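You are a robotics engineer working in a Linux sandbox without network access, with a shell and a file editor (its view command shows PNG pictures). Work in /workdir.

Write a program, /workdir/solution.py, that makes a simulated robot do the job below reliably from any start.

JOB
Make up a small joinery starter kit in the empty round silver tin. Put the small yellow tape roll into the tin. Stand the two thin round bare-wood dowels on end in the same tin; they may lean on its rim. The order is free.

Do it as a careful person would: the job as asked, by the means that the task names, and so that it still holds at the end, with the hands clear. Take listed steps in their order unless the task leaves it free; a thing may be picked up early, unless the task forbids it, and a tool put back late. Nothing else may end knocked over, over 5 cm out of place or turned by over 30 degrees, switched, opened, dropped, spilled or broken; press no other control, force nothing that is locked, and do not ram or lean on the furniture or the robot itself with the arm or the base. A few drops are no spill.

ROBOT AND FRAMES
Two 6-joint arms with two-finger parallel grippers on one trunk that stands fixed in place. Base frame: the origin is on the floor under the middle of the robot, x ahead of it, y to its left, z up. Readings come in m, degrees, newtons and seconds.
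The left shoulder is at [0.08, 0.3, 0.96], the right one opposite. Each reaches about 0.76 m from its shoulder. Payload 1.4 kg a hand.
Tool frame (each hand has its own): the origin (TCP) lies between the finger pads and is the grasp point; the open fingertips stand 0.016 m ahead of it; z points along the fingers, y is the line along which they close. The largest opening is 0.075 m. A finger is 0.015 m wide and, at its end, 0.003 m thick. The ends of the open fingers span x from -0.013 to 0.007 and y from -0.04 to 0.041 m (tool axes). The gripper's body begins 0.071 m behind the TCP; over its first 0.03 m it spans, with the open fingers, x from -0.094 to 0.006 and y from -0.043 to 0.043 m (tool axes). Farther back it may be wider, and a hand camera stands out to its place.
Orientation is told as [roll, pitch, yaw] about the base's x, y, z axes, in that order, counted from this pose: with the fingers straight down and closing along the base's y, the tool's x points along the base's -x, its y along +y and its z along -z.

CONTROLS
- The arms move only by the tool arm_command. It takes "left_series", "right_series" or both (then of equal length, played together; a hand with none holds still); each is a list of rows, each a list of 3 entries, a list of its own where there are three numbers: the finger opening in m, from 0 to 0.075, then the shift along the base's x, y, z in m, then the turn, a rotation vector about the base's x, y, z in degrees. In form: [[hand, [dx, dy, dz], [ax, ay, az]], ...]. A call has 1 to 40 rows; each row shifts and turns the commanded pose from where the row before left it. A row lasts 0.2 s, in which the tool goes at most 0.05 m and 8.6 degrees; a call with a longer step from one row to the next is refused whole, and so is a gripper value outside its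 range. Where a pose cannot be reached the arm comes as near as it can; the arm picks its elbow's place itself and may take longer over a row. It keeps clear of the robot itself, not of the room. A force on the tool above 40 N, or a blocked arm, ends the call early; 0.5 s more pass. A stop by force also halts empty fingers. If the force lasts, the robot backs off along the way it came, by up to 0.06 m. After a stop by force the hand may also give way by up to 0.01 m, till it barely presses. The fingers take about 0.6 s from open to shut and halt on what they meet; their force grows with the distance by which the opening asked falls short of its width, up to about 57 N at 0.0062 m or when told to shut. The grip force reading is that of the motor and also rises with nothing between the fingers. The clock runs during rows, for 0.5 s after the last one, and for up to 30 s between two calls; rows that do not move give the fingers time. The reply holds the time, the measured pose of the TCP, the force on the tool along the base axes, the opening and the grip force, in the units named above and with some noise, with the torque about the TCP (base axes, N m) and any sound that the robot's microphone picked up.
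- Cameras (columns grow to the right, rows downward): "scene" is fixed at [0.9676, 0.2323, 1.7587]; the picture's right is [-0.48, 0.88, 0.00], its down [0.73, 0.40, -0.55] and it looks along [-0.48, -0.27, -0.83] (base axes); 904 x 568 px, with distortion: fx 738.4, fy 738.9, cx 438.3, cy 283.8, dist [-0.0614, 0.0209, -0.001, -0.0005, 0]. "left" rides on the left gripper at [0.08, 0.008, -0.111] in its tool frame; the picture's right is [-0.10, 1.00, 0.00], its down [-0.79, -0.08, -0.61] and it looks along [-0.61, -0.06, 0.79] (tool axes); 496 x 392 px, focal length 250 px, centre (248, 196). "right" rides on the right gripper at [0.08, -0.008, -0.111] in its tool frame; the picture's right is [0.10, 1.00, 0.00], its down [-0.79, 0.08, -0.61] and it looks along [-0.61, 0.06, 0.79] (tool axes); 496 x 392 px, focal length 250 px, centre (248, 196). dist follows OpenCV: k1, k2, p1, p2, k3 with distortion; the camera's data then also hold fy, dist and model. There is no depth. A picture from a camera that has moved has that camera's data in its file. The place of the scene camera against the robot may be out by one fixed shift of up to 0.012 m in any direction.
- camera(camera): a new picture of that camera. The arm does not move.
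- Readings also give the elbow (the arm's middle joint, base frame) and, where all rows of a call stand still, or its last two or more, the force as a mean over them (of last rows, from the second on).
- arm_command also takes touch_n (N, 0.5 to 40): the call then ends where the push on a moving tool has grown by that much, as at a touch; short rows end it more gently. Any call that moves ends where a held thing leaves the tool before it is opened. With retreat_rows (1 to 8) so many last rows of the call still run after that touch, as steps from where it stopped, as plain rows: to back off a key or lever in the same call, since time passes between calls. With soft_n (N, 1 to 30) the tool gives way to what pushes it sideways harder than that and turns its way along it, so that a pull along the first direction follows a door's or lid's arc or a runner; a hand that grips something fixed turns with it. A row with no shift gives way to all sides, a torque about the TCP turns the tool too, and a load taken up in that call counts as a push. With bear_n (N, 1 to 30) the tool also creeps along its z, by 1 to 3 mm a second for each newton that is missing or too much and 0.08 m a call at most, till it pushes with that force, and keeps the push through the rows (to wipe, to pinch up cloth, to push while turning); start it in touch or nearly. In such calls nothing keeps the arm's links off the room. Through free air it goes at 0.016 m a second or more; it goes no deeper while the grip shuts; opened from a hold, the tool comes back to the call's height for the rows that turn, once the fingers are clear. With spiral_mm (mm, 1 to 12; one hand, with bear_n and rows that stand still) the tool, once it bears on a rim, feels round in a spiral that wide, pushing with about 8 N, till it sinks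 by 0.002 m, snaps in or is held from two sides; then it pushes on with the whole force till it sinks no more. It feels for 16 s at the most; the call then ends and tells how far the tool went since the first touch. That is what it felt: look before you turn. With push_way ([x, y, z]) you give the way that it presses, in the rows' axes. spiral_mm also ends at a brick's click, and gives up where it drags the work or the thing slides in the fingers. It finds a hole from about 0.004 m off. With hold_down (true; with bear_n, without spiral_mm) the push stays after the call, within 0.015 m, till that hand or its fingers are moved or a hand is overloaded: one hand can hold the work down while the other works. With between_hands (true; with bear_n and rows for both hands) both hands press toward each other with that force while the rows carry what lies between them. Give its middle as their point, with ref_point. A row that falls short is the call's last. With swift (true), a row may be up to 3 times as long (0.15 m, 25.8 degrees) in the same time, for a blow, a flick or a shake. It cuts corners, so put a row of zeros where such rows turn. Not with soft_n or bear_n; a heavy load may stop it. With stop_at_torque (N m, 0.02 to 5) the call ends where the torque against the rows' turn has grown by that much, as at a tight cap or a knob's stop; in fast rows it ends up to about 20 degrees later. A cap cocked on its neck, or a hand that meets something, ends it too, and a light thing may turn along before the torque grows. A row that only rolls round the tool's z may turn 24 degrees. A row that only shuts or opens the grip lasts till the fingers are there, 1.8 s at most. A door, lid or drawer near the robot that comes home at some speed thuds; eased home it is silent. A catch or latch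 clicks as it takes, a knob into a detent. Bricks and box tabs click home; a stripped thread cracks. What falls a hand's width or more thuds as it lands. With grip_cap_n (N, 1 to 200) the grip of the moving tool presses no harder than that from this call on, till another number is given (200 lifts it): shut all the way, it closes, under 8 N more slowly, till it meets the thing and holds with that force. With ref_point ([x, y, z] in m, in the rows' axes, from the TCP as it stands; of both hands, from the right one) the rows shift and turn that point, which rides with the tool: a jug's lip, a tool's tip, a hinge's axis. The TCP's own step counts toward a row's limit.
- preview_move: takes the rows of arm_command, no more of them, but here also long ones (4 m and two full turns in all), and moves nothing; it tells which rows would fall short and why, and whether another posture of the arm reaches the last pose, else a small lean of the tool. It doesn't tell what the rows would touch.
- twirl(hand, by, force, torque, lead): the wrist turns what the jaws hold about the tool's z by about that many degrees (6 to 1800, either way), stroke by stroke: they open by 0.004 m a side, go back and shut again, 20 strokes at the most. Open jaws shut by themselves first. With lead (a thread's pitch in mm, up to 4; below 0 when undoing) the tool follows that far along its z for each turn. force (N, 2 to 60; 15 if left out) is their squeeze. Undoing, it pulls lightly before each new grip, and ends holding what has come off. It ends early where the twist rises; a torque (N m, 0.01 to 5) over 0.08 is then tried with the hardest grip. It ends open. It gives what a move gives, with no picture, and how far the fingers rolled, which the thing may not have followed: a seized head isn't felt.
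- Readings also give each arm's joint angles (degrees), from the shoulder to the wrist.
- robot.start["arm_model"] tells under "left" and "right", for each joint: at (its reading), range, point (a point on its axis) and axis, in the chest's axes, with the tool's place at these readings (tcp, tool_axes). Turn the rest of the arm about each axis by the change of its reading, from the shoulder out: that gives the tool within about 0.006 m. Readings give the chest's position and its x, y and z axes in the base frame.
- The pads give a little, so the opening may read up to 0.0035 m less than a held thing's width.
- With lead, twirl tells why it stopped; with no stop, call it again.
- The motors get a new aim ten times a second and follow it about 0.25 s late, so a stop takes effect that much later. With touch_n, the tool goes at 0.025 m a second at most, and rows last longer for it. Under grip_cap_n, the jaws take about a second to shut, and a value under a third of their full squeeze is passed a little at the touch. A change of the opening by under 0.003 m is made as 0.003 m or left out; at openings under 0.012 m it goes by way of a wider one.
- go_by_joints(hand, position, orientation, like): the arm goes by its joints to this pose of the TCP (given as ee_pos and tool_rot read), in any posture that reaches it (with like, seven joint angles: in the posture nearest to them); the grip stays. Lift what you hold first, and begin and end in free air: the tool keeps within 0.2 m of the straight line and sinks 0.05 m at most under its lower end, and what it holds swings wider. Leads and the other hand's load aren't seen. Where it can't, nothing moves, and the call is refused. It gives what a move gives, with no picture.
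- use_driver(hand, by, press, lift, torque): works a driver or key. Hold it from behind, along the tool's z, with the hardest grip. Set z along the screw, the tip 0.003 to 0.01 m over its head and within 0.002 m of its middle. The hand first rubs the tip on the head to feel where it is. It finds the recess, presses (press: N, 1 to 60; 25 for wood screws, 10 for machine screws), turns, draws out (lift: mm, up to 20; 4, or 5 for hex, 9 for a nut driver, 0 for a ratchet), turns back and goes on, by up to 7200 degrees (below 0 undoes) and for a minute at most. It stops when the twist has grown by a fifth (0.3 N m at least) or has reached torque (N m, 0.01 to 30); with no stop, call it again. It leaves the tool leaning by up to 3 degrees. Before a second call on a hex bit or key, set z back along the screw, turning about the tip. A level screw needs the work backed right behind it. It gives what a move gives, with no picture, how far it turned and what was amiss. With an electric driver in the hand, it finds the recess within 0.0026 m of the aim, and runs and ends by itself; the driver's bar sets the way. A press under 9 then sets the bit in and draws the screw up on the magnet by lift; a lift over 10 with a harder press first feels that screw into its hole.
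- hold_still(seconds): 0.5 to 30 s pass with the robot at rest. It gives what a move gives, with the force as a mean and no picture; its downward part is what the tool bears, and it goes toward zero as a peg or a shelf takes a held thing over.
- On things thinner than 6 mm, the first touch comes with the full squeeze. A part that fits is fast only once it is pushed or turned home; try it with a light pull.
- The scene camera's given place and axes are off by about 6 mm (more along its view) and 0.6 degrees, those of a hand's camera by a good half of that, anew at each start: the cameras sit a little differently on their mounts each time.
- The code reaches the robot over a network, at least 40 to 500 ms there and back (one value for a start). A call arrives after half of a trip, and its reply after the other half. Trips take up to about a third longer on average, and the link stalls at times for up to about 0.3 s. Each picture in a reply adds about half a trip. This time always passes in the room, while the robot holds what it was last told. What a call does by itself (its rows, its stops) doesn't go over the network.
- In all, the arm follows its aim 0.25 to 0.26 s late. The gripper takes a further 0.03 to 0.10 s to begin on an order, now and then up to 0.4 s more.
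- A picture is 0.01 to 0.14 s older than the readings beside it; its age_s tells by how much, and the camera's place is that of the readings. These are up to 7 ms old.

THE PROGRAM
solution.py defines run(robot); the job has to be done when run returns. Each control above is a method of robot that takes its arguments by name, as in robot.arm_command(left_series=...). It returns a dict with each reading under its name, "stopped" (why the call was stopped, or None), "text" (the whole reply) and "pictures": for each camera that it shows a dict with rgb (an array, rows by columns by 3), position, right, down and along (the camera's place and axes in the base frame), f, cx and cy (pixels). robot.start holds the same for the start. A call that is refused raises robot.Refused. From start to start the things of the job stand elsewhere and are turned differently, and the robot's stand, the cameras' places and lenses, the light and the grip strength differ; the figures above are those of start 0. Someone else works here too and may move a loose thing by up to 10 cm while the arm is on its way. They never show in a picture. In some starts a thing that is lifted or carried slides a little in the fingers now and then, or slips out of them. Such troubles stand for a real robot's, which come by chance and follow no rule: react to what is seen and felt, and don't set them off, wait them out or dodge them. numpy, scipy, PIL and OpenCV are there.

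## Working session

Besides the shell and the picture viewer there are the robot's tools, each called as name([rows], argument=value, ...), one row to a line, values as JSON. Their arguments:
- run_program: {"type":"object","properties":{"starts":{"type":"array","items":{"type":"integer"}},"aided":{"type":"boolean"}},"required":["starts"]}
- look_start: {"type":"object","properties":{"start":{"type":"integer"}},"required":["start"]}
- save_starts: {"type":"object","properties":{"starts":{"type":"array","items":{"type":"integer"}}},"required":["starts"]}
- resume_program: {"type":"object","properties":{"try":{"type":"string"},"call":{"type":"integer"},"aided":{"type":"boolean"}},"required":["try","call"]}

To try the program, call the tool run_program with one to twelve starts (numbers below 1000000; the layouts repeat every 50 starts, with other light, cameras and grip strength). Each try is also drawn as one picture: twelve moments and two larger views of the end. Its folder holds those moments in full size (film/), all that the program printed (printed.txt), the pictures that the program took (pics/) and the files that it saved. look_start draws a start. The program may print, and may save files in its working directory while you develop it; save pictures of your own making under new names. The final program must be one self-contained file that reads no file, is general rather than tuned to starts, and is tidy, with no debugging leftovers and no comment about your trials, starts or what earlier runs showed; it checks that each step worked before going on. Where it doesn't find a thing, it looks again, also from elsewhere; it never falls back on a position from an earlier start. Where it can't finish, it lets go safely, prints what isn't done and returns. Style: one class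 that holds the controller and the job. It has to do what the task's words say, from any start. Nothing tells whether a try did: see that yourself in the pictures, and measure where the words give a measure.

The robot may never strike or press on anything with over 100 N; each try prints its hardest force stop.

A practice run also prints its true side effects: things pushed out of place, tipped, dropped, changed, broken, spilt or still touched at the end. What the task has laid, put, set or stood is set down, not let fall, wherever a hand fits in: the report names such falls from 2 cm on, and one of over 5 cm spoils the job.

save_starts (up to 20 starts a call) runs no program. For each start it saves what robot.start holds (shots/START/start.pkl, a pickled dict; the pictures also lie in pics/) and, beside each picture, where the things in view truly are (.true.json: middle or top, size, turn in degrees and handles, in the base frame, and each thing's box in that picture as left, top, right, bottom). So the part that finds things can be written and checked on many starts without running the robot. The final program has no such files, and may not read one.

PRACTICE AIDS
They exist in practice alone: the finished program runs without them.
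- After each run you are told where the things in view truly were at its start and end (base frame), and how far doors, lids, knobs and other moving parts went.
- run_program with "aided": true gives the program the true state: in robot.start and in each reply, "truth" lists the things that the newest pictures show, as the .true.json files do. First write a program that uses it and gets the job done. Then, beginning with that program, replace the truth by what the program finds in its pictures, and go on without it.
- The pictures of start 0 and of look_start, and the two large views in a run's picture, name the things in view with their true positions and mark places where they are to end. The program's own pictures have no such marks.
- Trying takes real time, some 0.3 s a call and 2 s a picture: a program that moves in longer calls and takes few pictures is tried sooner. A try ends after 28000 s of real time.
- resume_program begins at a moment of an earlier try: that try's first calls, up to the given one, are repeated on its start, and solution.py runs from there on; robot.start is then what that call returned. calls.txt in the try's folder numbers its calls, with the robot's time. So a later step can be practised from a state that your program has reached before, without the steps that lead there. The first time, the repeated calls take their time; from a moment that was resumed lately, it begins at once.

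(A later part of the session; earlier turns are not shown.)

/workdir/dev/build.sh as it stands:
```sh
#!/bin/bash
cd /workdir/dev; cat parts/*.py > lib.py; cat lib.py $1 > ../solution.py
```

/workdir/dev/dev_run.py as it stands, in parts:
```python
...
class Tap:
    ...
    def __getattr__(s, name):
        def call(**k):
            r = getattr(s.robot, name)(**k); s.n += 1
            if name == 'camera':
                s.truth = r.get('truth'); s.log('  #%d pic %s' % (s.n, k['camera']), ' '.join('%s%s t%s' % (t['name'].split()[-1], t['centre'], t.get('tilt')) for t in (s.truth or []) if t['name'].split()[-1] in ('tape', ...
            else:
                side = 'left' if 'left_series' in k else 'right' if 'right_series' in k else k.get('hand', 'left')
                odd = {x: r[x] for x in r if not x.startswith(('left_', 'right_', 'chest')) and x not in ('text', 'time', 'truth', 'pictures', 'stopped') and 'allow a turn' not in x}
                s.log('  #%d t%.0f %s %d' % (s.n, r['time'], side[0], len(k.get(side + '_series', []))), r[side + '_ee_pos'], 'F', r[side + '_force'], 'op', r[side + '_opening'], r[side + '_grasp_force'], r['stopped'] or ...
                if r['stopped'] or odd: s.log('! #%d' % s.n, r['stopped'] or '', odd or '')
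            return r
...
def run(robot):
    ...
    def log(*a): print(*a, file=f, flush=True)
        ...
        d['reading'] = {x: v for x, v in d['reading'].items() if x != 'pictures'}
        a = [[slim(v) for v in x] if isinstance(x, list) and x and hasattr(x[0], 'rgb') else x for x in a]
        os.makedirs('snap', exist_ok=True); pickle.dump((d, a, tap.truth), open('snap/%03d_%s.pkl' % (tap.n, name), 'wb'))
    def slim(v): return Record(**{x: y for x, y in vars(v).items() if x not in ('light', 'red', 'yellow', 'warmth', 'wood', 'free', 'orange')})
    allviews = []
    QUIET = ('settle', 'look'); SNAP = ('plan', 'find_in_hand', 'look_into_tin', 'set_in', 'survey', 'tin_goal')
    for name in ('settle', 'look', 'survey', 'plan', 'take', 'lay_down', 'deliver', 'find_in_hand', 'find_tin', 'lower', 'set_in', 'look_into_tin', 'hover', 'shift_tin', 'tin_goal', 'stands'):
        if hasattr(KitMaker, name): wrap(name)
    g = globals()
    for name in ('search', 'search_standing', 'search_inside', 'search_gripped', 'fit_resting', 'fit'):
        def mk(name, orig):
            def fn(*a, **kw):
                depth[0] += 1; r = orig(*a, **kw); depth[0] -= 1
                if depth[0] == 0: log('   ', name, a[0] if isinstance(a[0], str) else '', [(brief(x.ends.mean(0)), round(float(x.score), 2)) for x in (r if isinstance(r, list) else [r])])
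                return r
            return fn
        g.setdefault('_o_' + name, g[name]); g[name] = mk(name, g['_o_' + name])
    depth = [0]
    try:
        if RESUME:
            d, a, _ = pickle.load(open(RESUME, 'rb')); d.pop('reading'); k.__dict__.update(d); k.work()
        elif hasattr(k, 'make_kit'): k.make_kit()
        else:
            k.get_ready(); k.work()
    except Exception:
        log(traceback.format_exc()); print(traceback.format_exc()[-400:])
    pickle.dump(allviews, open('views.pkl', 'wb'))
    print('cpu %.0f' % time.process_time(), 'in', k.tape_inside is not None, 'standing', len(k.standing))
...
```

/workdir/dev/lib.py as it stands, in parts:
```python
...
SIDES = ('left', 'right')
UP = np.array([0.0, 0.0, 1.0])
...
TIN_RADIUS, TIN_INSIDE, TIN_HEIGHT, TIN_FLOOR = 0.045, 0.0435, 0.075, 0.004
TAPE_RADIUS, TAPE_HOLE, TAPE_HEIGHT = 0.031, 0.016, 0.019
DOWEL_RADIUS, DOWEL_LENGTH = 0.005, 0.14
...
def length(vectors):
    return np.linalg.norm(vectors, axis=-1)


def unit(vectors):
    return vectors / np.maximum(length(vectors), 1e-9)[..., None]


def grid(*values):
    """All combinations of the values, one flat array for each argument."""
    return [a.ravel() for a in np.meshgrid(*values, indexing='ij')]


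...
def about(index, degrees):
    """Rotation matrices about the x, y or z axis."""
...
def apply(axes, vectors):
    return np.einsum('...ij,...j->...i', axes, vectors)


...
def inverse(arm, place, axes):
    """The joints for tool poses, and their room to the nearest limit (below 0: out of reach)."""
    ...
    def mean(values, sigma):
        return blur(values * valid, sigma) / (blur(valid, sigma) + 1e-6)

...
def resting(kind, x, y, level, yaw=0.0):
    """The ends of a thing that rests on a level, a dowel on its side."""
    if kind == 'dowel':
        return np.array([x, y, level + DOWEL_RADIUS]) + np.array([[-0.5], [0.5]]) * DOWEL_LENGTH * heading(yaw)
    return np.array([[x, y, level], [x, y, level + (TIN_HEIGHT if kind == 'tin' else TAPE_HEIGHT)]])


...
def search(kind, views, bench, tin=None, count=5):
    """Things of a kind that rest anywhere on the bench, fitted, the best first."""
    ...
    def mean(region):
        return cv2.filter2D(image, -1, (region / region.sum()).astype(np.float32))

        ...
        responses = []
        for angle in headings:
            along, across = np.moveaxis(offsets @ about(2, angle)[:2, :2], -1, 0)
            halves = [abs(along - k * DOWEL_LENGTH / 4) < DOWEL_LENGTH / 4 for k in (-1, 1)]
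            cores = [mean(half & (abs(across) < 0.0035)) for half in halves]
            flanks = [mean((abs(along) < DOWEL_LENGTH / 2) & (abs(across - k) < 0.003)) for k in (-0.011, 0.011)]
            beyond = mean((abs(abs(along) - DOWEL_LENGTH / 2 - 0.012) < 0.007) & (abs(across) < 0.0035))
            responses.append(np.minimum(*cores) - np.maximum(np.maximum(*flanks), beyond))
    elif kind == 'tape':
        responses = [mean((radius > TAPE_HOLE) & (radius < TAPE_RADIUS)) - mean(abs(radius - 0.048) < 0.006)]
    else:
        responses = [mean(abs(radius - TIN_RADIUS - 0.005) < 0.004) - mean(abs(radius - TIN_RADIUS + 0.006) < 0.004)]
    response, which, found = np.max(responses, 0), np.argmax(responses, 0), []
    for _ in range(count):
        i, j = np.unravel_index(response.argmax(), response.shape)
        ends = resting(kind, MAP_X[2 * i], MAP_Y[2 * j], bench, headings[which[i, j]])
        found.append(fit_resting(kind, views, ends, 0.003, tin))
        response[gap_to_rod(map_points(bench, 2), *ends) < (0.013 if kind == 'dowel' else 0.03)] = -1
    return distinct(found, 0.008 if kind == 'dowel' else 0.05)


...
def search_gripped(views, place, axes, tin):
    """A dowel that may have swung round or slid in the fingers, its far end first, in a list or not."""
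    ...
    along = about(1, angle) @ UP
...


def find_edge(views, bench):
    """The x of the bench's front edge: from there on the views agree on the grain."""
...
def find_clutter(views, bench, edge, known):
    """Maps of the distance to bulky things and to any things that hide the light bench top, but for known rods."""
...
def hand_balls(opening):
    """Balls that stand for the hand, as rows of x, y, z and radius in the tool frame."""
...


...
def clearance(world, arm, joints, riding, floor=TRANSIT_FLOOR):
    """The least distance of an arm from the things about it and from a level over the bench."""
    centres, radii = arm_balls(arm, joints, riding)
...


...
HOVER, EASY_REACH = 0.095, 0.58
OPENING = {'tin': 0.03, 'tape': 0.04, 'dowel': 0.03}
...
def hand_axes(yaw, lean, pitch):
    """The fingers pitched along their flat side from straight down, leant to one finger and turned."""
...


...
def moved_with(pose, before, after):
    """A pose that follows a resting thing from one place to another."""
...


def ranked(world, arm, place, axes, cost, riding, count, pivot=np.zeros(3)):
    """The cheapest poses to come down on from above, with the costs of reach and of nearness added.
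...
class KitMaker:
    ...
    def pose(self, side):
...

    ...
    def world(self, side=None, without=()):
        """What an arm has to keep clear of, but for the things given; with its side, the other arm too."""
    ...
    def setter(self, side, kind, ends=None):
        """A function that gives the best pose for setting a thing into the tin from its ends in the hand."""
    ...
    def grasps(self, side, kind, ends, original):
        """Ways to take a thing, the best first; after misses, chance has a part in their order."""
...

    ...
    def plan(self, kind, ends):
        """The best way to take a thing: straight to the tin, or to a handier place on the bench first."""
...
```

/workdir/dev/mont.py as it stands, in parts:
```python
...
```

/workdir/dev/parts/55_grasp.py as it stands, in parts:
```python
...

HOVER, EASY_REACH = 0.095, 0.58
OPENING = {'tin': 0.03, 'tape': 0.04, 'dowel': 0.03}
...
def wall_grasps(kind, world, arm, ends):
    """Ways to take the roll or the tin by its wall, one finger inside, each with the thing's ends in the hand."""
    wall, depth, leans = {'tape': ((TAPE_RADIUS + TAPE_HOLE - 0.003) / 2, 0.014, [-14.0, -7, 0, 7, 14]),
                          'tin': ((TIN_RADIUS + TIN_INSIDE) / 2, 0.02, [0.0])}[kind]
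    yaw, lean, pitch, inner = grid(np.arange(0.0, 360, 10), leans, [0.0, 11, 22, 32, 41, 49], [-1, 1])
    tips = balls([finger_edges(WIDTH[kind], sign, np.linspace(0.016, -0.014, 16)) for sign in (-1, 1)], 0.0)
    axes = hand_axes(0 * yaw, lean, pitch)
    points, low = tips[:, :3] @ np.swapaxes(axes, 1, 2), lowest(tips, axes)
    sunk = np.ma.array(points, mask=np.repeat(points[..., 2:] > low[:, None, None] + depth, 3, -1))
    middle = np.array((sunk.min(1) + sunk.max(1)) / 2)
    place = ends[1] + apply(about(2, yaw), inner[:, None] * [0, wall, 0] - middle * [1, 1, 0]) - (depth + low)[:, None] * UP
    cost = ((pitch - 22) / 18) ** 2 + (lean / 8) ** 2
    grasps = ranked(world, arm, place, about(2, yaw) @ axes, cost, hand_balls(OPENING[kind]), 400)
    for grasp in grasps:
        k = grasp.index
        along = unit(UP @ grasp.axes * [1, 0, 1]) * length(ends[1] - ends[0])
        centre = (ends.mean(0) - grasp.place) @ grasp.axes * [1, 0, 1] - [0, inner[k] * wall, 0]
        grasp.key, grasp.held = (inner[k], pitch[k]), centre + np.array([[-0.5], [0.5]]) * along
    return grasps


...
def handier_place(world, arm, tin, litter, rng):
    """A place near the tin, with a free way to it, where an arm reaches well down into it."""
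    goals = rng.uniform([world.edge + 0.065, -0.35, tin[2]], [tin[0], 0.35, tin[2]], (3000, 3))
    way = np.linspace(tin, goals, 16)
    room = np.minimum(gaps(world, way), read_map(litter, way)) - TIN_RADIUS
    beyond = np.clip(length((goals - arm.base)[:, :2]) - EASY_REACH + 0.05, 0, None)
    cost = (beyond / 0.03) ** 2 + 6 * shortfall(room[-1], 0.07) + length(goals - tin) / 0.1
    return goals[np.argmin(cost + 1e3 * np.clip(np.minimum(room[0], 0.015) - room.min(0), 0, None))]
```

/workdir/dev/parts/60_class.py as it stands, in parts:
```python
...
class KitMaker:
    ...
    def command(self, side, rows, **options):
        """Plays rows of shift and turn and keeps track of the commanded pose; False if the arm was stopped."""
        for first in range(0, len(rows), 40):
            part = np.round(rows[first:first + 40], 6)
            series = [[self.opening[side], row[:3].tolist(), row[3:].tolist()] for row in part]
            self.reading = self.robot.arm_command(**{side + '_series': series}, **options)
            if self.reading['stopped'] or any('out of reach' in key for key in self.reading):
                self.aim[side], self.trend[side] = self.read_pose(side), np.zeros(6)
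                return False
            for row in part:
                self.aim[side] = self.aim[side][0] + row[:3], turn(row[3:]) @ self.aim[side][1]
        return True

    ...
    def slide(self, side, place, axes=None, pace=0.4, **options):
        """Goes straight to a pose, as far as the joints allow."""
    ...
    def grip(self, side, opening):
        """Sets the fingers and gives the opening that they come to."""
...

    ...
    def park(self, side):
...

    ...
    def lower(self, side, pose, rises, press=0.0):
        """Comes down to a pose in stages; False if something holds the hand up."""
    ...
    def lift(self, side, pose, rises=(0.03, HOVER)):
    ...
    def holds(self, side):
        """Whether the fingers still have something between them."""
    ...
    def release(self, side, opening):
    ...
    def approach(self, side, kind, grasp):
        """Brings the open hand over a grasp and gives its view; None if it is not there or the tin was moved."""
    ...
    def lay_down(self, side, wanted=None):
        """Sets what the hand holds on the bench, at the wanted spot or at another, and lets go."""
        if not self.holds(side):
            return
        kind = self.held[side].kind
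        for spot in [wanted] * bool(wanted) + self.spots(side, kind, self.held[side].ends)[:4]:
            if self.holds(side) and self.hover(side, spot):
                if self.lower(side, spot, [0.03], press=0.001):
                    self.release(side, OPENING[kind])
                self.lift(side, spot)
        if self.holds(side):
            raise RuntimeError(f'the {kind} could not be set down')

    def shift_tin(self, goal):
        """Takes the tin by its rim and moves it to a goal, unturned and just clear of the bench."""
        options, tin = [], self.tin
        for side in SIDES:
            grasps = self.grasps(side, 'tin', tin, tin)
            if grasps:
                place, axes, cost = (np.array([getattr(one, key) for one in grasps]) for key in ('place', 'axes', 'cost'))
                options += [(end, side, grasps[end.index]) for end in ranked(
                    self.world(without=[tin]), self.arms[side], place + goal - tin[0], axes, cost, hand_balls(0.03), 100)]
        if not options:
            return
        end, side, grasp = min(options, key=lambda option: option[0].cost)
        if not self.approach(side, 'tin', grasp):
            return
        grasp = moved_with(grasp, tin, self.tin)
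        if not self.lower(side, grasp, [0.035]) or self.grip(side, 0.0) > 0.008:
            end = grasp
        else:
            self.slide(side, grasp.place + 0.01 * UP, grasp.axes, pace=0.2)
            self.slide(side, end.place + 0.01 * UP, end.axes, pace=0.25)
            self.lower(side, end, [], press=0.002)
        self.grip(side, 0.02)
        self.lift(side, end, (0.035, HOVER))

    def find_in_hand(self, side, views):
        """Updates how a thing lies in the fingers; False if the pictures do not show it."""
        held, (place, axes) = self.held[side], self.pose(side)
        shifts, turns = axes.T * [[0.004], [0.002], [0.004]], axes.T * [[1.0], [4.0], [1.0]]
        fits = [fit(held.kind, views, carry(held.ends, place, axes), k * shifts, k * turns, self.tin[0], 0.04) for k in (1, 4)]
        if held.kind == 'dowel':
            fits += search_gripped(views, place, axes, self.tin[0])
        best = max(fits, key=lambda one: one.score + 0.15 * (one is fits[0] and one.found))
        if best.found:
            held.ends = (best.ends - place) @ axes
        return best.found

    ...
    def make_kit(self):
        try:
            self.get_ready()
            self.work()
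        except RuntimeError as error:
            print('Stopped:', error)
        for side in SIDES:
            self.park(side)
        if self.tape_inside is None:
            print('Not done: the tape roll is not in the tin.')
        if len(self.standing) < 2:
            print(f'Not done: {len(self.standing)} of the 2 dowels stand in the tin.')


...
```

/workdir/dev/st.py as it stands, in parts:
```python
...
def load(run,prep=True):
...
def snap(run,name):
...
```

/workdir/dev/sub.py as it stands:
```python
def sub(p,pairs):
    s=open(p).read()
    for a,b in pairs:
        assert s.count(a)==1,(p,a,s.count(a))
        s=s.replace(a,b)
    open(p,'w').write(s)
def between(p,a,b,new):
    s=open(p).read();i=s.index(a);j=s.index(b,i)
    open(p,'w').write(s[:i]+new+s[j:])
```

View /workdir/dev/m.png

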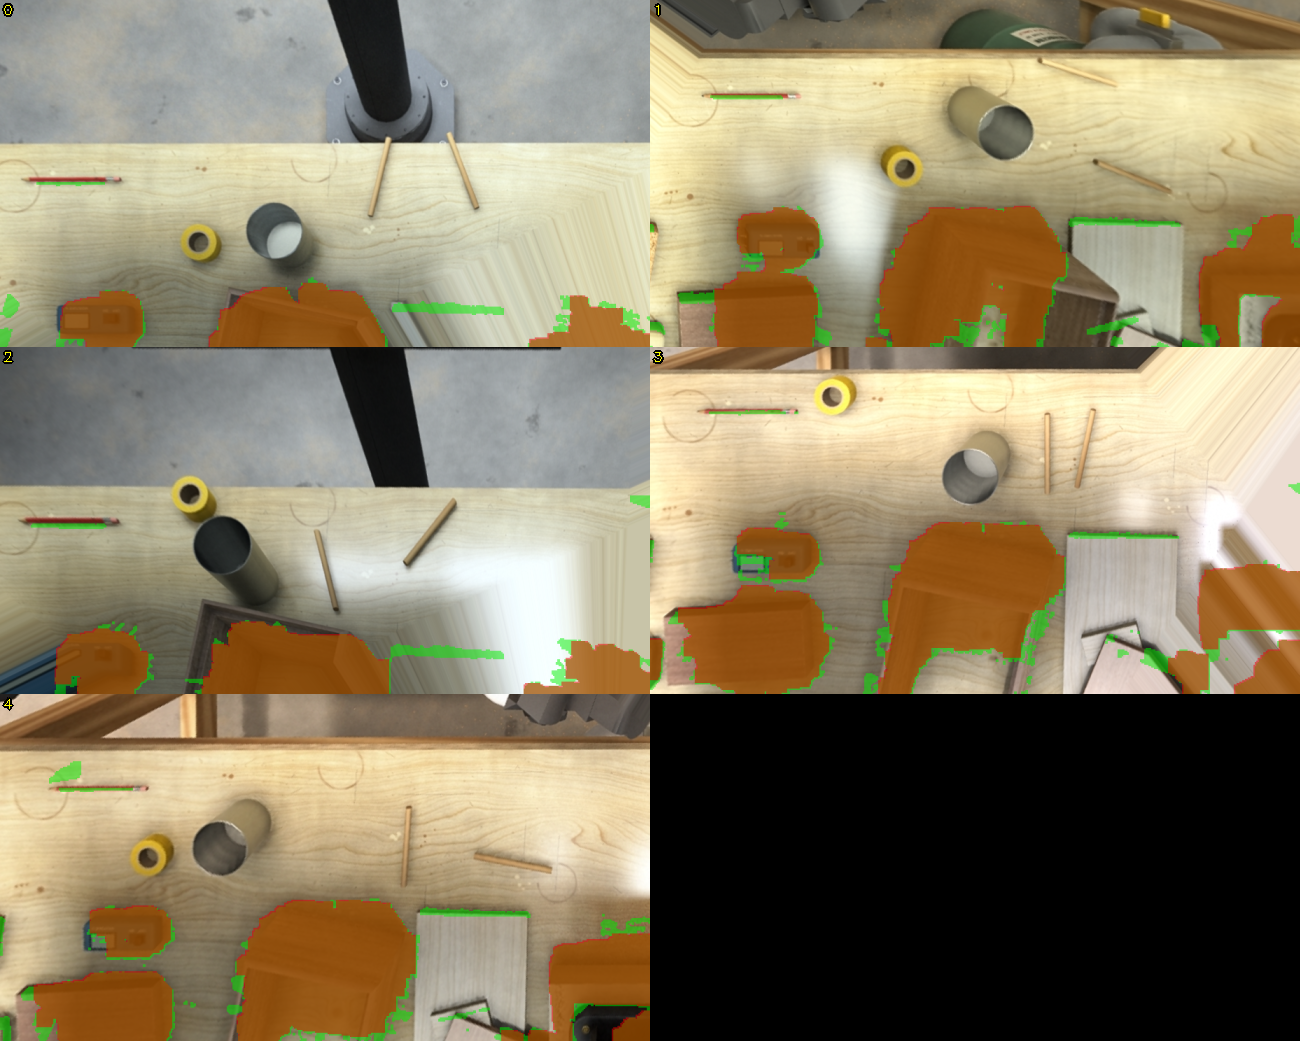

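```bash
cd /workdir/dev; cat > t19.py <<'E'
from st import *
import lib
def T(name,f):
    t=time.time();r=f();print('  ',name,'%.1fs'%(time.time()-t));return r
for s in (0,3,1):
    k,views=load('005_start%d'%s)
    k.edge=find_edge(views,k.bench)
    k.held=dict.fromkeys(SIDES);k.misses=0;k.tin_home=None;k.tape_inside=None;k.standing=[];k.rng=np.random.default_rng(1)
    k.tin=search('tin',views,k.bench)[0].ends
    k.loose={kind:[o.ends for o in search(kind,views,k.bench,k.tin[0])] for kind in('tape','dowel')}
    known=[(*k.tin,TIN_RADIUS)]+[(*e,r) for kind,r in(('tape',TAPE_RADIUS),('dowel',DOWEL_RADIUS)) for e in k.loose[kind]]
    k.clutter,k.litter=find_clutter(views,k.bench,k.edge,known)
    print(s,'tin',k.tin[0],'tape',k.loose['tape'][0][0],'edge',k.edge)
    g=T('goal',k.tin_goal);print('   goal',g)
    p=T('plan',lambda:k.plan('tape',k.loose['tape'][0]));print('   cost',p.cost,getattr(p,'side',None),bool(getattr(p,'aside',None)))
    if g is not None:
        for side in SIDES:
            gr=T('tin grasps',lambda:k.grasps(side,'tin',k.tin,k.tin))
            if gr:
                place, axes, cost = (np.array([getattr(one, key) for one in gr]) for key in ('place', 'axes', 'cost'))
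                e=ranked(k.world(without=[k.tin]),k.arms[side],place+g-k.tin[0],axes,cost,hand_balls(.03),100)
                print('   ',side,len(gr),gr[0].cost,gr[0].key,len(e),e and (e[0].cost,gr[e[0].index].key,gr[e[0].index].place-k.tin[0]))
        home=k.tin
        k.tin=k.tin+g-k.tin[0]
        p=T('plan',lambda:k.plan('tape',k.loose['tape'][0]));print('   cost',p.cost,getattr(p,'side',None),bool(getattr(p,'aside',None)))
        if np.isfinite(p.cost):
            se=k.setter(p.side,'tape',p.ends)(p.grasp.held);print('   ',p.grasp.key,p.grasp.cost,se.cost,se.fall,se.room,se.above)
        tins=[k.tin,home]
    else: tins=[k.tin]
    k.loose['tape']=[]
    for tin in tins:
        k.tin=tin;k.tape_inside=resting('tape',tin[0,0]+.005,tin[0,1],tin[0,2]+TIN_FLOOR)
        for e in k.loose['dowel']:
            p=T('plan dowel',lambda:k.plan('dowel',e));print('   cost',p.cost,getattr(p,'side',None),bool(getattr(p,'aside',None)),getattr(p,'grasp',None) and (p.grasp.key,p.grasp.cost))
E
OMP_NUM_THREADS=1 python3 t19.py
```

```text
0 tin [ 0.717 -0.063  0.883] tape [ 0.718 -0.216  0.883] edge 0.5287499999999947
   goal 0.0s
   goal [ 0.594 -0.166  0.883]
   plan 4.2s
   cost 33.23004577477599 right True
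   tin grasps 0.0s
   tin grasps 0.0s
   plan 0.2s
   cost 8.24184992389628 right False
    (np.int64(-1), np.float64(49.0)) 5.729231222746834 2.5126187011494467 0.014930104417615447 0.006468821316957474 0.0
   plan dowel 0.5s
   cost 5.534871413766993 right False ((np.float64(180.0), np.float64(48.0), np.float64(0.126)), np.float64(5.082338280278166))
   plan dowel 0.5s
   cost 7.892235135405967 left False ((np.float64(0.0), np.float64(24.0), np.float64(0.126)), np.float64(6.1622378489377))
   plan dowel 0.5s
   cost 8.005129873721366 right False ((np.float64(180.0), np.float64(48.0), np.float64(0.126)), np.float64(5.082338280278166))
   plan dowel 2.0s
   cost 11.955099329372537 left True ((np.float64(180.0), np.float64(32.0), np.float64(0.115)), np.float64(0.6398469387755102))
3 tin [ 0.7   -0.125  0.879] tape [ 0.562 -0.225  0.879] edge 0.5199999999999949
   goal 0.0s
   goal [ 0.586 -0.105  0.879]
   plan 4.4s
   cost 14.282249358112498 right False
   tin grasps 0.0s
   tin grasps 0.0s
   plan 0.9s
   cost 3.47779732062111 right False
    (np.int64(-1), np.float64(41.0)) 1.1141975308641976 2.363599789756912 0.012603790750541058 0.006073407828807831 0.0
   plan dowel 0.5s
   cost 3.5620593886847773 left False ((np.float64(180.0), np.float64(40.0), np.float64(0.126)), np.float64(1.6379591836734693))
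   plan dowel 0.3s
   cost 7.048003269578295 right False ((np.float64(180.0), np.float64(48.0), np.float64(0.126)), np.float64(6.595470136089485))
   plan dowel 2.0s
   cost 12.730687003530635 left True ((np.float64(180.0), np.float64(24.0), np.float64(0.115)), np.float64(0.802934108521844))
   plan dowel 0.3s
   cost 4.184401703285875 right False ((np.float64(180.0), np.float64(40.0), np.float64(0.126)), np.float64(3.0935830148704695))
1 tin [ 0.475 -0.007  0.881] tape [ 0.57  -0.138  0.881] edge 0.38249999999999784
   goal 0.0s
   goal None
   plan 0.9s
   cost 2.9498731322062164 right False
   plan dowel 0.5s
   cost 1.7231618840148566 left False ((np.float64(0.0), np.float64(-8.0), np.float64(0.115)), np.float64(1.4320441543703313))
   plan dowel 0.5s
   cost 0.8269368570367291 left False ((np.float64(0.0), np.float64(8.0), np.float64(0.115)), np.float64(0.5358191273922039))
```

```bash
cd /workdir/dev; ls ../runs/011_start5/snap | tr '\n' ' '; echo; ls ../runs/011_start0/snap | tr '\n' ' '; echo; ls ../runs/011_start3/snap | tr '\n' ' '; cat > t20.py <<'E'
from st import *
import glob,os
for f in sorted(glob.glob('../runs/011_start5/snap/*find_in_hand*')):
    n=os.path.basename(f)[:3]
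    k,a,tr=snap('011_start5',n+'_find_in_hand')
    print(n,[x if isinstance(x,str) else type(x).__name__ for x in a])
    side=a[0];views=[x for x in a if isinstance(x,list)][0]
    kind=[x for x in a if isinstance(x,str)][-1]
    print('  views',[v.name for v in views],[ (t['name'].split()[-1],t['centre'],t.get('tilt')) for t in tr if 'dowel' in t['name']])
    t=time.time();r=search_gripped(views,*k.pose(side),k.tin[0]);print('  %.1fs'%(time.time()-t),[(o.ends.mean(0),np.degrees(np.arccos(abs(unit(o.ends[1]-o.ends[0])[2]))).round(),o.score) for o in r])
E
OMP_NUM_THREADS=1 python3 t20.py
```

```text
063_survey.pkl 080_find_tin.pkl 080_plan.pkl 084_find_tin.pkl 093_survey.pkl 111_find_tin.pkl 111_plan.pkl 115_find_tin.pkl 124_survey.pkl 143_find_tin.pkl 143_plan.pkl 147_find_tin.pkl 163_find_in_hand.pkl 163_find_tin.pkl 163_set_in.pkl 171_survey.pkl 189_find_tin.pkl 189_look_into_tin.pkl 199_plan.pkl 203_find_tin.pkl 221_find_in_hand.pkl 221_find_tin.pkl 221_set_in.pkl 228_find_in_hand.pkl 232_survey.pkl 249_find_tin.pkl 249_look_into_tin.pkl 261_plan.pkl 265_find_tin.pkl 276_find_in_hand.pkl 276_find_tin.pkl 276_set_in.pkl 283_find_in_hand.pkl 287_survey.pkl 307_find_tin.pkl 307_look_into_tin.pkl 317_plan.pkl 321_find_tin.pkl 324_survey.pkl 343_find_tin.pkl 343_look_into_tin.pkl 354_plan.pkl 358_find_tin.pkl 374_find_in_hand.pkl 374_find_tin.pkl 374_set_in.pkl 383_find_in_hand.pkl 387_survey.pkl 409_find_tin.pkl 409_look_into_tin.pkl 
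061_survey.pkl 078_find_tin.pkl 078_plan.pkl 082_find_tin.pkl 099_find_in_hand.pkl 099_find_tin.pkl 1000_find_in_hand.pkl 1000_find_tin.pkl 1000_set_in.pkl 1019_find_in_hand.pkl 1019_find_tin.pkl 1019_set_in.pkl 1039_find_in_hand.pkl 1039_find_tin.pkl 1039_set_in.pkl 1058_find_in_hand.pkl 1058_find_tin.pkl 1058_set_in.pkl 1076_find_in_hand.pkl 1076_find_tin.pkl 1076_set_in.pkl 1093_survey.pkl 109_survey.pkl 1112_find_tin.pkl 1112_look_into_tin.pkl 1124_plan.pkl 1128_find_tin.pkl 1145_find_in_hand.pkl 1145_find_tin.pkl 1145_set_in.pkl 1163_find_in_hand.pkl 1163_find_tin.pkl 1163_set_in.pkl 1180_find_in_hand.pkl 1180_find_tin.pkl 1180_set_in.pkl 1196_find_in_hand.pkl 1196_find_tin.pkl 1196_set_in.pkl 1213_find_in_hand.pkl 1213_find_tin.pkl 1213_set_in.pkl 1231_find_in_hand.pkl 1231_find_tin.pkl 1231_set_in.pkl 1247_survey.pkl 1267_find_tin.pkl 1267_look_into_tin.pkl 126_find_tin.pkl 126_plan.pkl 1277_plan.pkl 1282_find_tin.pkl 1299_find_in_hand.pkl 1299_find_tin.pkl 1299_set_in.pkl 130_find_tin.pkl 1316_find_in_hand.pkl 1316_find_tin.pkl 1316_set_in.pkl 1331_find_in_hand.pkl 1331_find_tin.pkl 1331_set_in.pkl 1348_find_in_hand.pkl 1348_find_tin.pkl 1348_set_in.pkl 1365_find_in_hand.pkl 1365_find_tin.pkl 1365_set_in.pkl 1382_find_in_hand.pkl 1382_find_tin.pkl 1382_set_in.pkl 1396_survey.pkl 1415_find_tin.pkl 1415_look_into_tin.pkl 1427_plan.pkl 1432_find_tin.pkl 1449_find_in_hand.pkl 1449_find_tin.pkl 1449_set_in.pkl 1467_find_in_hand.pkl 1467_find_tin.pkl 1467_set_in.pkl 1485_find_in_hand.pkl 1485_find_tin.pkl 1485_set_in.pkl 149_find_in_hand.pkl 149_find_tin.pkl 1502_find_in_hand.pkl 1502_find_tin.pkl 1502_set_in.pkl 1520_find_in_hand.pkl 1520_find_tin.pkl 1520_set_in.pkl 1539_find_in_hand.pkl 1539_find_tin.pkl 1539_set_in.pkl 1557_survey.pkl 1575_find_tin.pkl 1575_look_into_tin.pkl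 157_survey.pkl 1587_plan.pkl 1592_find_tin.pkl 1611_find_in_hand.pkl 1611_find_tin.pkl 1611_set_in.pkl 1630_find_in_hand.pkl 1630_find_tin.pkl 1630_set_in.pkl 1647_find_in_hand.pkl 1647_find_tin.pkl 1647_set_in.pkl 1663_find_in_hand.pkl 1663_find_tin.pkl 1663_set_in.pkl 1680_find_in_hand.pkl 1680_find_tin.pkl 1680_set_in.pkl 1697_find_in_hand.pkl 1697_find_tin.pkl 1697_set_in.pkl 173_find_tin.pkl 173_plan.pkl 177_find_tin.pkl 193_find_in_hand.pkl 193_find_tin.pkl 193_set_in.pkl 201_survey.pkl 221_find_tin.pkl 221_look_into_tin.pkl 231_plan.pkl 236_find_tin.pkl 251_find_in_hand.pkl 251_find_tin.pkl 259_survey.pkl 277_find_tin.pkl 277_look_into_tin.pkl 287_plan.pkl 291_find_tin.pkl 307_find_in_hand.pkl 307_find_tin.pkl 307_set_in.pkl 325_find_in_hand.pkl 325_find_tin.pkl 325_set_in.pkl 341_find_in_hand.pkl 341_find_tin.pkl 341_set_in.pkl 358_find_in_hand.pkl 358_find_tin.pkl 367_survey.pkl 383_find_tin.pkl 383_look_into_tin.pkl 393_plan.pkl 398_find_tin.pkl 414_find_in_hand.pkl 414_find_tin.pkl 414_set_in.pkl 431_find_in_hand.pkl 431_find_tin.pkl 431_set_in.pkl 450_find_in_hand.pkl 450_find_tin.pkl 450_set_in.pkl 455_find_in_hand.pkl 468_find_in_hand.pkl 468_find_tin.pkl 468_set_in.pkl 473_find_in_hand.pkl 486_find_in_hand.pkl 486_find_tin.pkl 486_set_in.pkl 493_find_in_hand.pkl 505_find_in_hand.pkl 505_find_tin.pkl 505_set_in.pkl 512_find_in_hand.pkl 522_survey.pkl 541_find_tin.pkl 541_look_into_tin.pkl 572_find_tin.pkl 572_look_into_tin.pkl 582_plan.pkl 587_find_tin.pkl 603_find_in_hand.pkl 603_find_tin.pkl 603_set_in.pkl 621_find_in_hand.pkl 621_find_tin.pkl 621_set_in.pkl 639_find_in_hand.pkl 639_find_tin.pkl 639_set_in.pkl 657_find_in_hand.pkl 657_find_tin.pkl 657_set_in.pkl 675_find_in_hand.pkl 675_find_tin.pkl 675_set_in.pkl 692_find_in_hand.pkl 692_find_tin.pkl 692_set_in.pkl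 707_survey.pkl 724_find_tin.pkl 724_look_into_tin.pkl 736_plan.pkl 741_find_tin.pkl 744_survey.pkl 764_find_tin.pkl 764_look_into_tin.pkl 774_plan.pkl 779_find_tin.pkl 795_find_in_hand.pkl 795_find_tin.pkl 795_set_in.pkl 814_find_in_hand.pkl 814_find_tin.pkl 814_set_in.pkl 832_find_in_hand.pkl 832_find_tin.pkl 832_set_in.pkl 851_find_in_hand.pkl 851_find_tin.pkl 851_set_in.pkl 869_find_in_hand.pkl 869_find_tin.pkl 869_set_in.pkl 885_find_in_hand.pkl 885_find_tin.pkl 885_set_in.pkl 901_survey.pkl 922_find_tin.pkl 922_look_into_tin.pkl 950_find_tin.pkl 950_look_into_tin.pkl 960_plan.pkl 965_find_tin.pkl 985_find_in_hand.pkl 985_find_tin.pkl 985_set_in.pkl 
063_survey.pkl 080_find_tin.pkl 080_plan.pkl 084_find_tin.pkl 088_survey.pkl 106_find_tin.pkl 106_plan.pkl 110_find_tin.pkl 126_find_in_hand.pkl 126_find_tin.pkl 126_set_in.pkl 136_survey.pkl 157_find_tin.pkl 157_look_into_tin.pkl 167_plan.pkl 171_find_tin.pkl 187_find_in_hand.pkl 187_find_tin.pkl 187_set_in.pkl 206_find_in_hand.pkl 206_find_tin.pkl 206_set_in.pkl 225_find_in_hand.pkl 225_find_tin.pkl 225_set_in.pkl 242_find_in_hand.pkl 242_find_tin.pkl 242_set_in.pkl 259_find_in_hand.pkl 259_find_tin.pkl 259_set_in.pkl 279_find_in_hand.pkl 279_find_tin.pkl 279_set_in.pkl 294_survey.pkl 311_find_tin.pkl 311_look_into_tin.pkl 323_plan.pkl 327_find_tin.pkl 340_find_in_hand.pkl 340_find_tin.pkl 340_set_in.pkl 355_find_in_hand.pkl 355_find_tin.pkl 355_set_in.pkl 365_find_in_hand.pkl 365_find_tin.pkl 365_set_in.pkl 375_find_in_hand.pkl 375_find_tin.pkl 375_set_in.pkl 386_find_in_hand.pkl 386_find_tin.pkl 386_set_in.pkl 398_find_in_hand.pkl 398_find_tin.pkl 406_survey.pkl 424_find_tin.pkl 424_look_into_tin.pkl 434_plan.pkl 438_find_tin.pkl 163 ['right', 'tape', 'ndarray', 'list']
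  views ['left', 'left', 'scene', 'right'] [('dowel', [0.645, 0.232, 0.885], 0), ('dowel', [0.515, 0.072, 0.885], 0)]
  0.4s []
221 ['left', 'dowel', 'ndarray', 'list']
  views ['right', 'right', 'scene', 'left'] [('dowel', [0.645, 0.232, 0.885], 0), ('dowel', [0.648, -0.009, 1.037], 63)]
  0.5s [(array([ 0.64 , -0.008,  1.043]), np.float64(27.0), np.float64(0.720331460237503))]
228 ['left', 'dowel', 'ndarray', 'list']
  views ['scene', 'right'] [('dowel', [0.645, 0.232, 0.885], 0), ('dowel', [0.65, -0.01, 0.948], 63)]
  0.3s [(array([ 0.637, -0.012,  0.955]), np.float64(27.0), np.float64(0.4947957247495652))]
276 ['left', 'dowel', 'ndarray', 'list']
  views ['scene', 'left'] [('dowel', [0.63, 0.08, 1.063], 101), ('dowel', [0.648, -0.011, 0.943], 54)]
  0.2s [(array([0.616, 0.073, 1.074]), np.float64(73.0), np.float64(0.6622209462427323))]
283 ['left', 'dowel', 'ndarray', 'list']
  views ['scene', 'right'] [('dowel', [0.644, 0.07, 0.966], 103), ('dowel', [0.648, -0.011, 0.943], 54)]
  0.2s [(array([0.634, 0.065, 0.977]), np.float64(55.0), np.float64(0.858057766006543))]
374 ['left', 'dowel', 'ndarray', 'list']
  views ['right', 'right', 'scene', 'left'] [('dowel', [0.605, 0.042, 1.031], 76), ('dowel', [0.648, -0.011, 0.943], 54)]
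  0.5s [(array([0.595, 0.035, 1.04 ]), np.float64(30.0), np.float64(0.6467124065138259))]
383 ['left', 'dowel', 'ndarray', 'list']
  views ['scene', 'right'] [('dowel', [0.616, 0.032, 0.951], 82), ('dowel', [0.648, -0.012, 0.943], 54)]
  0.3s [(array([0.608, 0.031, 0.958]), np.float64(20.0), np.float64(0.6272884368896483))]
```

```bash
cd /workdir/dev; cat > t21.py <<'E'
from st import *
import lib
k,views=load('005_start0')
tin=search('tin',views,k.bench)[0].ends
arm=k.arms['right'];print(arm.base,arm.links,arm.tool,arm.low,arm.high)
for pitch in (30,41,49,57,65,73):
  for lean in (0,10,20):
    best=[]
    for inner in(-1,1):
        yaw=np.arange(0,360,5.)
        ax=hand_axes(yaw,lean+0*yaw,pitch+0*yaw)
        pl=tin[1]+apply(about(2,yaw),np.array([0,inner*.044,0]))-0.01*UP
        r=[inverse(arm,pl+h*UP,ax)[1] for h in (0,.05,.095)]
        i=np.min(r[:2],0).argmax();best.append((yaw[i],[round(x[i]) for x in r]))
    print(pitch,lean,best)
E
OMP_NUM_THREADS=1 python3 t21.py
```

```text
[ 0.055 -0.303  0.964] [[ 0.02   0.     0.   ]
 [-0.    -0.     0.264]
 [ 0.245 -0.     0.06 ]
 [ 0.074 -0.     0.   ]] [ 0.166  0.    -0.044] [-148.  -88.  -88.  -88.  -88. -118.] [173. 118.  85.  88.  88. 118.]
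30 0 [(np.float64(0.0), [-90, -90, -90]), (np.float64(0.0), [-90, -90, -90])]
30 10 [(np.float64(0.0), [-90, -90, -90]), (np.float64(0.0), [-90, -90, -90])]
30 20 [(np.float64(0.0), [-90, -90, -90]), (np.float64(0.0), [-90, -90, -90])]
41 0 [(np.float64(0.0), [-90, -90, -90]), (np.float64(0.0), [-90, -90, -90])]
41 10 [(np.float64(0.0), [-90, -90, -90]), (np.float64(0.0), [-90, -90, -90])]
41 20 [(np.float64(0.0), [-90, -90, -90]), (np.float64(0.0), [-90, -90, -90])]
49 0 [(np.float64(0.0), [-90, -90, -90]), (np.float64(0.0), [-90, -90, -90])]
49 10 [(np.float64(0.0), [-90, -90, -90]), (np.float64(0.0), [-90, -90, -90])]
49 20 [(np.float64(0.0), [-90, -90, -90]), (np.float64(0.0), [-90, -90, -90])]
57 0 [(np.float64(0.0), [-90, -90, -90]), (np.float64(0.0), [-90, -90, -90])]
57 10 [(np.float64(0.0), [0, -90, -90]), (np.float64(0.0), [-90, -90, -90])]
57 20 [(np.float64(345.0), [19, -3, -90]), (np.float64(0.0), [-90, -90, -90])]
65 0 [(np.float64(5.0), [21, 6, -90]), (np.float64(35.0), [21, 7, -90])]
65 10 [(np.float64(355.0), [27, 15, -90]), (np.float64(30.0), [18, 1, -90])]
65 20 [(np.float64(350.0), [33, 24, 8]), (np.float64(20.0), [19, 3, -90])]
73 0 [(np.float64(5.0), [36, 29, 18]), (np.float64(35.0), [37, 29, 18])]
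73 10 [(np.float64(0.0), [39, 32, 22]), (np.float64(30.0), [35, 27, 15])]
73 20 [(np.float64(355.0), [43, 37, 28]), (np.float64(25.0), [34, 27, 16])]
```

```bash
cd /workdir; ls shots; python3 - <<'E'
import json,glob,numpy as np
for s in range(20):
    f=glob.glob(f'shots/{s}/pics/*scene*.true.json')
    if not f: continue
    d=json.load(open(f[0]))
    if s==0: print(str(d)[:900])
    things=d if isinstance(d,list) else d.get('things')
    g=lambda n:[np.array(t.get('centre',t.get('middle'))) for t in things if t['name'].split()[-1]==n]
    tin=g('tin');tape=g('tape');dw=g('dowel')
    r=lambda p:[round(float(np.hypot(p[0]-.055,p[1]-y)),2) for y in(.303,-.303)]
    print(s,'tin',tin[0][:2] if tin else None,r(tin[0]) if tin else None,'tape',tape[0][:2] if tape else None,r(tape[0]) if tape else None,'dowels',[(p[:2].tolist(),r(p)) for p in dw])
E
```

```text
0
1
10
11
12
13
14
15
16
17
18
19
2
3
4
5
6
7
8
9
{'time_s': 0.0, 'things': [{'name': 'insulating tape', 'centre': [0.711, -0.218, 0.889], 'size': [0.062, 0.062, 0.019], 'yaw': -136.0, 'tilt': 0, 'foot_top_z': [0.88, 0.899], 'box': [207, 333, 259, 382]}, {'name': 'scrap tin', 'centre': [0.71, -0.065, 0.918], 'size': [0.092, 0.09, 0.075], 'yaw': 69.0, 'tilt': 0, 'foot_top_z': [0.88, 0.955], 'box': [286, 352, 366, 445]}, {'name': 'beech dowel', 'centre': [0.582, 0.242, 0.885], 'size': [0.14, 0.01, 0.01], 'yaw': 21.0, 'tilt': 0, 'foot_top_z': [0.88, 0.89], 'box': [594, 386, 606, 496]}, {'name': 'beech dowel', 'centre': [0.593, 0.095, 0.885], 'size': [0.14, 0.01, 0.01], 'yaw': 166.0, 'tilt': 0, 'foot_top_z': [0.88, 0.89], 'box': [449, 354, 528, 435]}, {'name': 'pencil', 'centre': [0.595, -0.45, 0.884], 'size': [0.172, 0.008, 0.008], 'yaw': -90.0, 'tilt': 0, 'foot_top_z': [0.88, 0.888], 'box': [112, 205, 205, 254]}, {'name':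 'blast gate', 'c
0 tin [ 0.71  -0.065] [0.75, 0.7] tape [ 0.711 -0.218] [0.84, 0.66] dowels [([0.582, 0.242], [0.53, 0.76]), ([0.593, 0.095], [0.58, 0.67])]
1 tin [ 0.47  -0.008] [0.52, 0.51] tape [ 0.565 -0.138] [0.67, 0.54] dowels [([0.586, 0.274], [0.53, 0.78]), ([0.401, 0.177], [0.37, 0.59])]
2 tin [ 0.528 -0.119] [0.63, 0.51] tape [ 0.537 -0.302] [0.77, 0.48] dowels [([0.404, 0.238], [0.36, 0.64]), ([0.563, 0.184], [0.52, 0.7])]
3 tin [ 0.699 -0.124] [0.77, 0.67] tape [ 0.563 -0.224] [0.73, 0.51] dowels [([0.614, 0.187], [0.57, 0.74]), ([0.682, 0.005], [0.69, 0.7])]
4 tin [0.439 0.025] [0.47, 0.51] tape [ 0.441 -0.258] [0.68, 0.39] dowels [([0.585, 0.272], [0.53, 0.78]), ([0.595, 0.056], [0.59, 0.65])]
5 tin [0.625 0.004] [0.64, 0.65] tape [ 0.656 -0.206] [0.79, 0.61] dowels [([0.645, 0.232], [0.59, 0.8]), ([0.515, 0.072], [0.51, 0.59])]
6 tin [0.474 0.021] [0.51, 0.53] tape [ 0.364 -0.241] [0.63, 0.32] dowels [([0.461, 0.197], [0.42, 0.64]), ([0.47, 0.13], [0.45, 0.6])]
7 tin [ 0.477 -0.112] [0.59, 0.46] tape [ 0.504 -0.29 ] [0.74, 0.45] dowels [([0.435, 0.143], [0.41, 0.59]), ([0.576, 0.069], [0.57, 0.64])]
8 tin [0.471 0.112] [0.46, 0.59] tape [ 0.424 -0.08 ] [0.53, 0.43] dowels [([0.55, 0.367], [0.5, 0.83]), ([0.61, 0.106], [0.59, 0.69])]
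9 tin [ 0.515 -0.001] [0.55, 0.55] tape [ 0.525 -0.187] [0.68, 0.48] dowels [([0.488, 0.376], [0.44, 0.81]), ([0.546, 0.137], [0.52, 0.66])]
10 tin [ 0.514 -0.177] [0.66, 0.48] tape [ 0.597 -0.294] [0.81, 0.54] dowels [([0.492, 0.202], [0.45, 0.67]), ([0.594, 0.116], [0.57, 0.68])]
11 tin [ 0.494 -0.044] [0.56, 0.51] tape [ 0.431 -0.246] [0.67, 0.38] dowels [([0.53, 0.178], [0.49, 0.68]), ([0.458, 0.098], [0.45, 0.57])]
12 tin [ 0.475 -0.04 ] [0.54, 0.5] tape [ 0.559 -0.179] [0.7, 0.52] dowels [([0.454, 0.272], [0.4, 0.7]), ([0.581, 0.14], [0.55, 0.69])]
13 tin [ 0.431 -0.074] [0.53, 0.44] tape [ 0.507 -0.304] [0.76, 0.45] dowels [([0.428, 0.26], [0.38, 0.68]), ([0.458, 0.078], [0.46, 0.55])]
14 tin [ 0.448 -0.11 ] [0.57, 0.44] tape [ 0.493 -0.303] [0.75, 0.44] dowels [([0.51, 0.247], [0.46, 0.71]), ([0.524, 0.157], [0.49, 0.66])]
15 tin [0.427 0.06 ] [0.44, 0.52] tape [ 0.546 -0.092] [0.63, 0.53] dowels [([0.568, 0.304], [0.51, 0.79]), ([0.553, 0.153], [0.52, 0.68])]
16 tin [ 0.508 -0.138] [0.63, 0.48] tape [ 0.559 -0.301] [0.79, 0.5] dowels [([0.579, 0.335], [0.52, 0.83]), ([0.549, 0.146], [0.52, 0.67])]
17 tin [ 0.599 -0.085] [0.67, 0.59] tape [ 0.664 -0.243] [0.82, 0.61] dowels [([0.53, 0.218], [0.48, 0.71]), ([0.567, 0.14], [0.54, 0.68])]
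18 tin [ 0.542 -0.026] [0.59, 0.56] tape [ 0.544 -0.147] [0.66, 0.51] dowels [([0.526, 0.179], [0.49, 0.67]), ([0.562, 0.099], [0.55, 0.65])]
19 tin [ 0.523 -0.023] [0.57, 0.55] tape [ 0.559 -0.275] [0.77, 0.5] dowels [([0.519, 0.225], [0.47, 0.7]), ([0.512, 0.11], [0.5, 0.62])]
```

```bash
cd /workdir/dev; cat > e1.py <<'E'
from sub import *
sub('parts/55_grasp.py',[("""    wall, depth, leans = {'tape': ((TAPE_RADIUS + TAPE_HOLE - 0.003) / 2, 0.014, [-14.0, -7, 0, 7, 14]),
                          'tin': ((TIN_RADIUS + TIN_INSIDE) / 2, 0.02, [0.0])}[kind]
    yaw, lean, pitch, inner = grid(np.arange(0.0, 360, 10), leans, [0.0, 11, 22, 32, 41, 49], [-1, 1])
""","""    if kind == 'tape':
        wall, depth = (TAPE_RADIUS + TAPE_HOLE - 0.003) / 2, 0.014
        yaw, lean, pitch, inner = grid(np.arange(0.0, 360, 10), np.arange(-14.0, 15, 7), [0.0, 11, 22, 32, 41, 49], [-1, 1])
    else:
        wall, depth = TIN_INSIDE - 0.001, 0.018
        yaw, lean, pitch, inner = grid(np.arange(0.0, 360, 5), [0.0], np.arange(22.0, 71, 3), [-1, 1])
"""),("HOVER, EASY_REACH = 0.095, 0.58","HOVER, EASY_REACH = 0.095, 0.61"),
("beyond = np.clip(length((goals - arm.base)[:, :2]) - EASY_REACH + 0.05, 0, None)","beyond = np.clip(length((goals - arm.base)[:, :2]) - EASY_REACH + 0.07, 0, None)")])
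E
python3 e1.py; ./build.sh dev_run.py; sed -i 's/for s in (0,3,1):/for s in (0,3):/' t19.py; OMP_NUM_THREADS=1 python3 t19.py
```

```text
0 tin [ 0.717 -0.063  0.883] tape [ 0.718 -0.216  0.883] edge 0.5287499999999947
   goal 0.0s
   goal [ 0.594 -0.166  0.883]
   plan 3.9s
   cost 33.23004577477599 right True
   tin grasps 0.0s
   tin grasps 0.0s
    right 72 5.9854812404064415 (np.int64(1), np.float64(64.0)) 72 (np.float64(5.9854812404064415), (np.int64(1), np.float64(64.0)), array([-0.025,  0.035,  0.07 ]))
   plan 0.2s
   cost 8.24184992389628 right False
    (np.int64(-1), np.float64(49.0)) 5.729231222746834 2.5126187011494467 0.014930104417615447 0.006468821316957474 0.0
   plan dowel 0.5s
   cost 5.534871413766993 right False ((np.float64(180.0), np.float64(48.0), np.float64(0.126)), np.float64(5.082338280278166))
   plan dowel 0.5s
   cost 7.892235135405967 left False ((np.float64(0.0), np.float64(24.0), np.float64(0.126)), np.float64(6.1622378489377))
   plan dowel 0.5s
   cost 8.005129873721366 right False ((np.float64(180.0), np.float64(48.0), np.float64(0.126)), np.float64(5.082338280278166))
   plan dowel 1.7s
   cost 11.741278380845147 left True ((np.float64(180.0), np.float64(32.0), np.float64(0.115)), np.float64(0.6398469387755102))
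3 tin [ 0.7   -0.125  0.879] tape [ 0.562 -0.225  0.879] edge 0.5199999999999949
   goal 0.0s
   goal [ 0.586 -0.105  0.879]
   plan 4.2s
   cost 14.282249358112498 right False
   tin grasps 0.0s
   tin grasps 0.1s
    right 168 3.514165095705692 (np.int64(1), np.float64(52.0)) 100 (np.float64(3.514165095705692), (np.int64(1), np.float64(52.0)), array([-0.022,  0.036,  0.072]))
   plan 0.9s
   cost 3.47779732062111 right False
    (np.int64(-1), np.float64(41.0)) 1.1141975308641976 2.363599789756912 0.012603790750541058 0.006073407828807831 0.0
   plan dowel 0.4s
   cost 3.5620593886847773 left False ((np.float64(180.0), np.float64(40.0), np.float64(0.126)), np.float64(1.6379591836734693))
   plan dowel 0.3s
   cost 7.048003269578295 right False ((np.float64(180.0), np.float64(48.0), np.float64(0.126)), np.float64(6.595470136089485))
   plan dowel 1.7s
   cost 12.843710149657968 left True ((np.float64(180.0), np.float64(24.0), np.float64(0.115)), np.float64(0.802934108521844))
   plan dowel 0.3s
   cost 4.184401703285875 right False ((np.float64(180.0), np.float64(40.0), np.float64(0.126)), np.float64(3.0935830148704695))
```

```bash
cd /workdir/dev; cat > e1.py <<'E'
from sub import *
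P='parts/60_class.py'
sub(P,[("""            self.reading = self.robot.arm_command(**{side + '_series': series}, **options)
""","""            try:
                self.reading = self.robot.arm_command(**{side + '_series': series}, **options)
            except self.robot.Refused:
                return False
"""),
("""        if self.holds(side):
            raise RuntimeError(f'the {kind} could not be set down')
""","""        if self.holds(side):
            place, _ = self.pose(side)
            self.slide(side, np.array([*place[:2], self.bench]), touch_n=10)
            self.release(side, OPENING[kind])
            self.slide(side, place)
"""),
('''"""Sets what the hand holds on the bench, at the wanted spot or at another, and lets go."""''',
 '''"""Sets what the hand holds on the bench: at the wanted spot, at another or, failing that, straight below."""'''),
("""        except RuntimeError as error:
            print('Stopped:', error)
        for side in SIDES:
            self.park(side)
""","""        except Exception as error:
            print('Stopped:', error)
        for side in SIDES:
            self.lay_down(side)
            self.park(side)
        if self.tin_home is not None:
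            print('Not done: the tin is not back in its place.')
""")])
between(P,"    def shift_tin(self, goal):","    def find_in_hand(",'''    def shift_tin(self, goal):
        """Takes the tin by its rim and moves it to a goal, unturned and just clear of the bench."""
        options, tin, hand, rise = [], self.tin, hand_balls(OPENING['tin']), 0.014 * UP
        for side in SIDES:
            world, arm = self.world(without=[tin]), self.arms[side]
            for grasp in self.grasps(side, 'tin', tin, tin):
                way, room = inverse(arm, grasp.place + rise + np.linspace(0 * UP, goal - tin[0], 5), grasp.axes)
                if room.min() > 3 and clearance(world, arm, way, hand, floor=-1.0).min() > 0.008:
                    options += [(end, side, grasp) for end in ranked(
                        world, arm, (grasp.place + goal - tin[0])[None], grasp.axes[None], grasp.cost[None], hand, 1)]
        if not options:
            return
        end, side, grasp = min(options, key=lambda option: option[0].cost)
        if not self.approach(side, 'tin', grasp):
            return
        grasp = moved_with(grasp, tin, self.tin)
        if not self.lower(side, grasp, [0.035]) or self.grip(side, 0.0) > 0.014:
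            end = grasp
        else:
            self.slide(side, grasp.place + rise, grasp.axes, pace=0.2)
            self.slide(side, end.place + rise, end.axes, pace=0.25)
            self.lower(side, end, [], press=0.002)
        self.grip(side, 0.025)
        self.lift(side, end, (0.035, HOVER))

''')
sub('dev_run.py',[("""    except Exception:
        log(traceback""","""    except Exception:
        log(traceback""")])
s=open('dev_run.py').read()
if 'def logged' not in s:
    s=s.replace("    g = globals()\n","""    def logged(name):
        orig = getattr(k, name)
        def fn():
            try: orig()
            except Exception:
                log(traceback.format_exc()); print(traceback.format_exc()[-500:]); raise
        setattr(k, name, fn)
    logged('get_ready'); logged('work')
    g = globals()
""").replace("            r = getattr(s.robot, name)(**k); s.n += 1\n","""            try: r = getattr(s.robot, name)(**k); s.n += 1
            except s.Refused as e:
                s.log('! refused', e); raise
""")
    open('dev_run.py','w').write(s)
E
python3 e1.py; ./build.sh dev_run.py; grep -n "def shift_tin" -A32 parts/60_class.py | tail -8; cat sub.py; python3 -c "
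import numpy as np
print(np.float64(1.0)[None])"
```

```text
445-    def find_in_hand(self, side, views):
446-        """Updates how a thing lies in the fingers; False if the pictures do not show it."""
447-        held, (place, axes) = self.held[side], self.pose(side)
448-        shifts, turns = axes.T * [[0.004], [0.002], [0.004]], axes.T * [[1.0], [4.0], [1.0]]
449-        fits = [fit(held.kind, views, carry(held.ends, place, axes), k * shifts, k * turns, self.tin[0], 0.04) for k in (1, 4)]
450-        if held.kind == 'dowel':
451-            fits += search_gripped(views, place, axes, self.tin[0])
452-        best = max(fits, key=lambda one: one.score + 0.15 * (one is fits[0] and one.found))
def sub(p,pairs):
    s=open(p).read()
    for a,b in pairs:
        assert s.count(a)==1,(p,a,s.count(a))
        s=s.replace(a,b)
    open(p,'w').write(s)
def between(p,a,b,new):
    s=open(p).read();i=s.index(a);j=s.index(b,i)
    open(p,'w').write(s[:i]+new+s[j:])
[1.]
```

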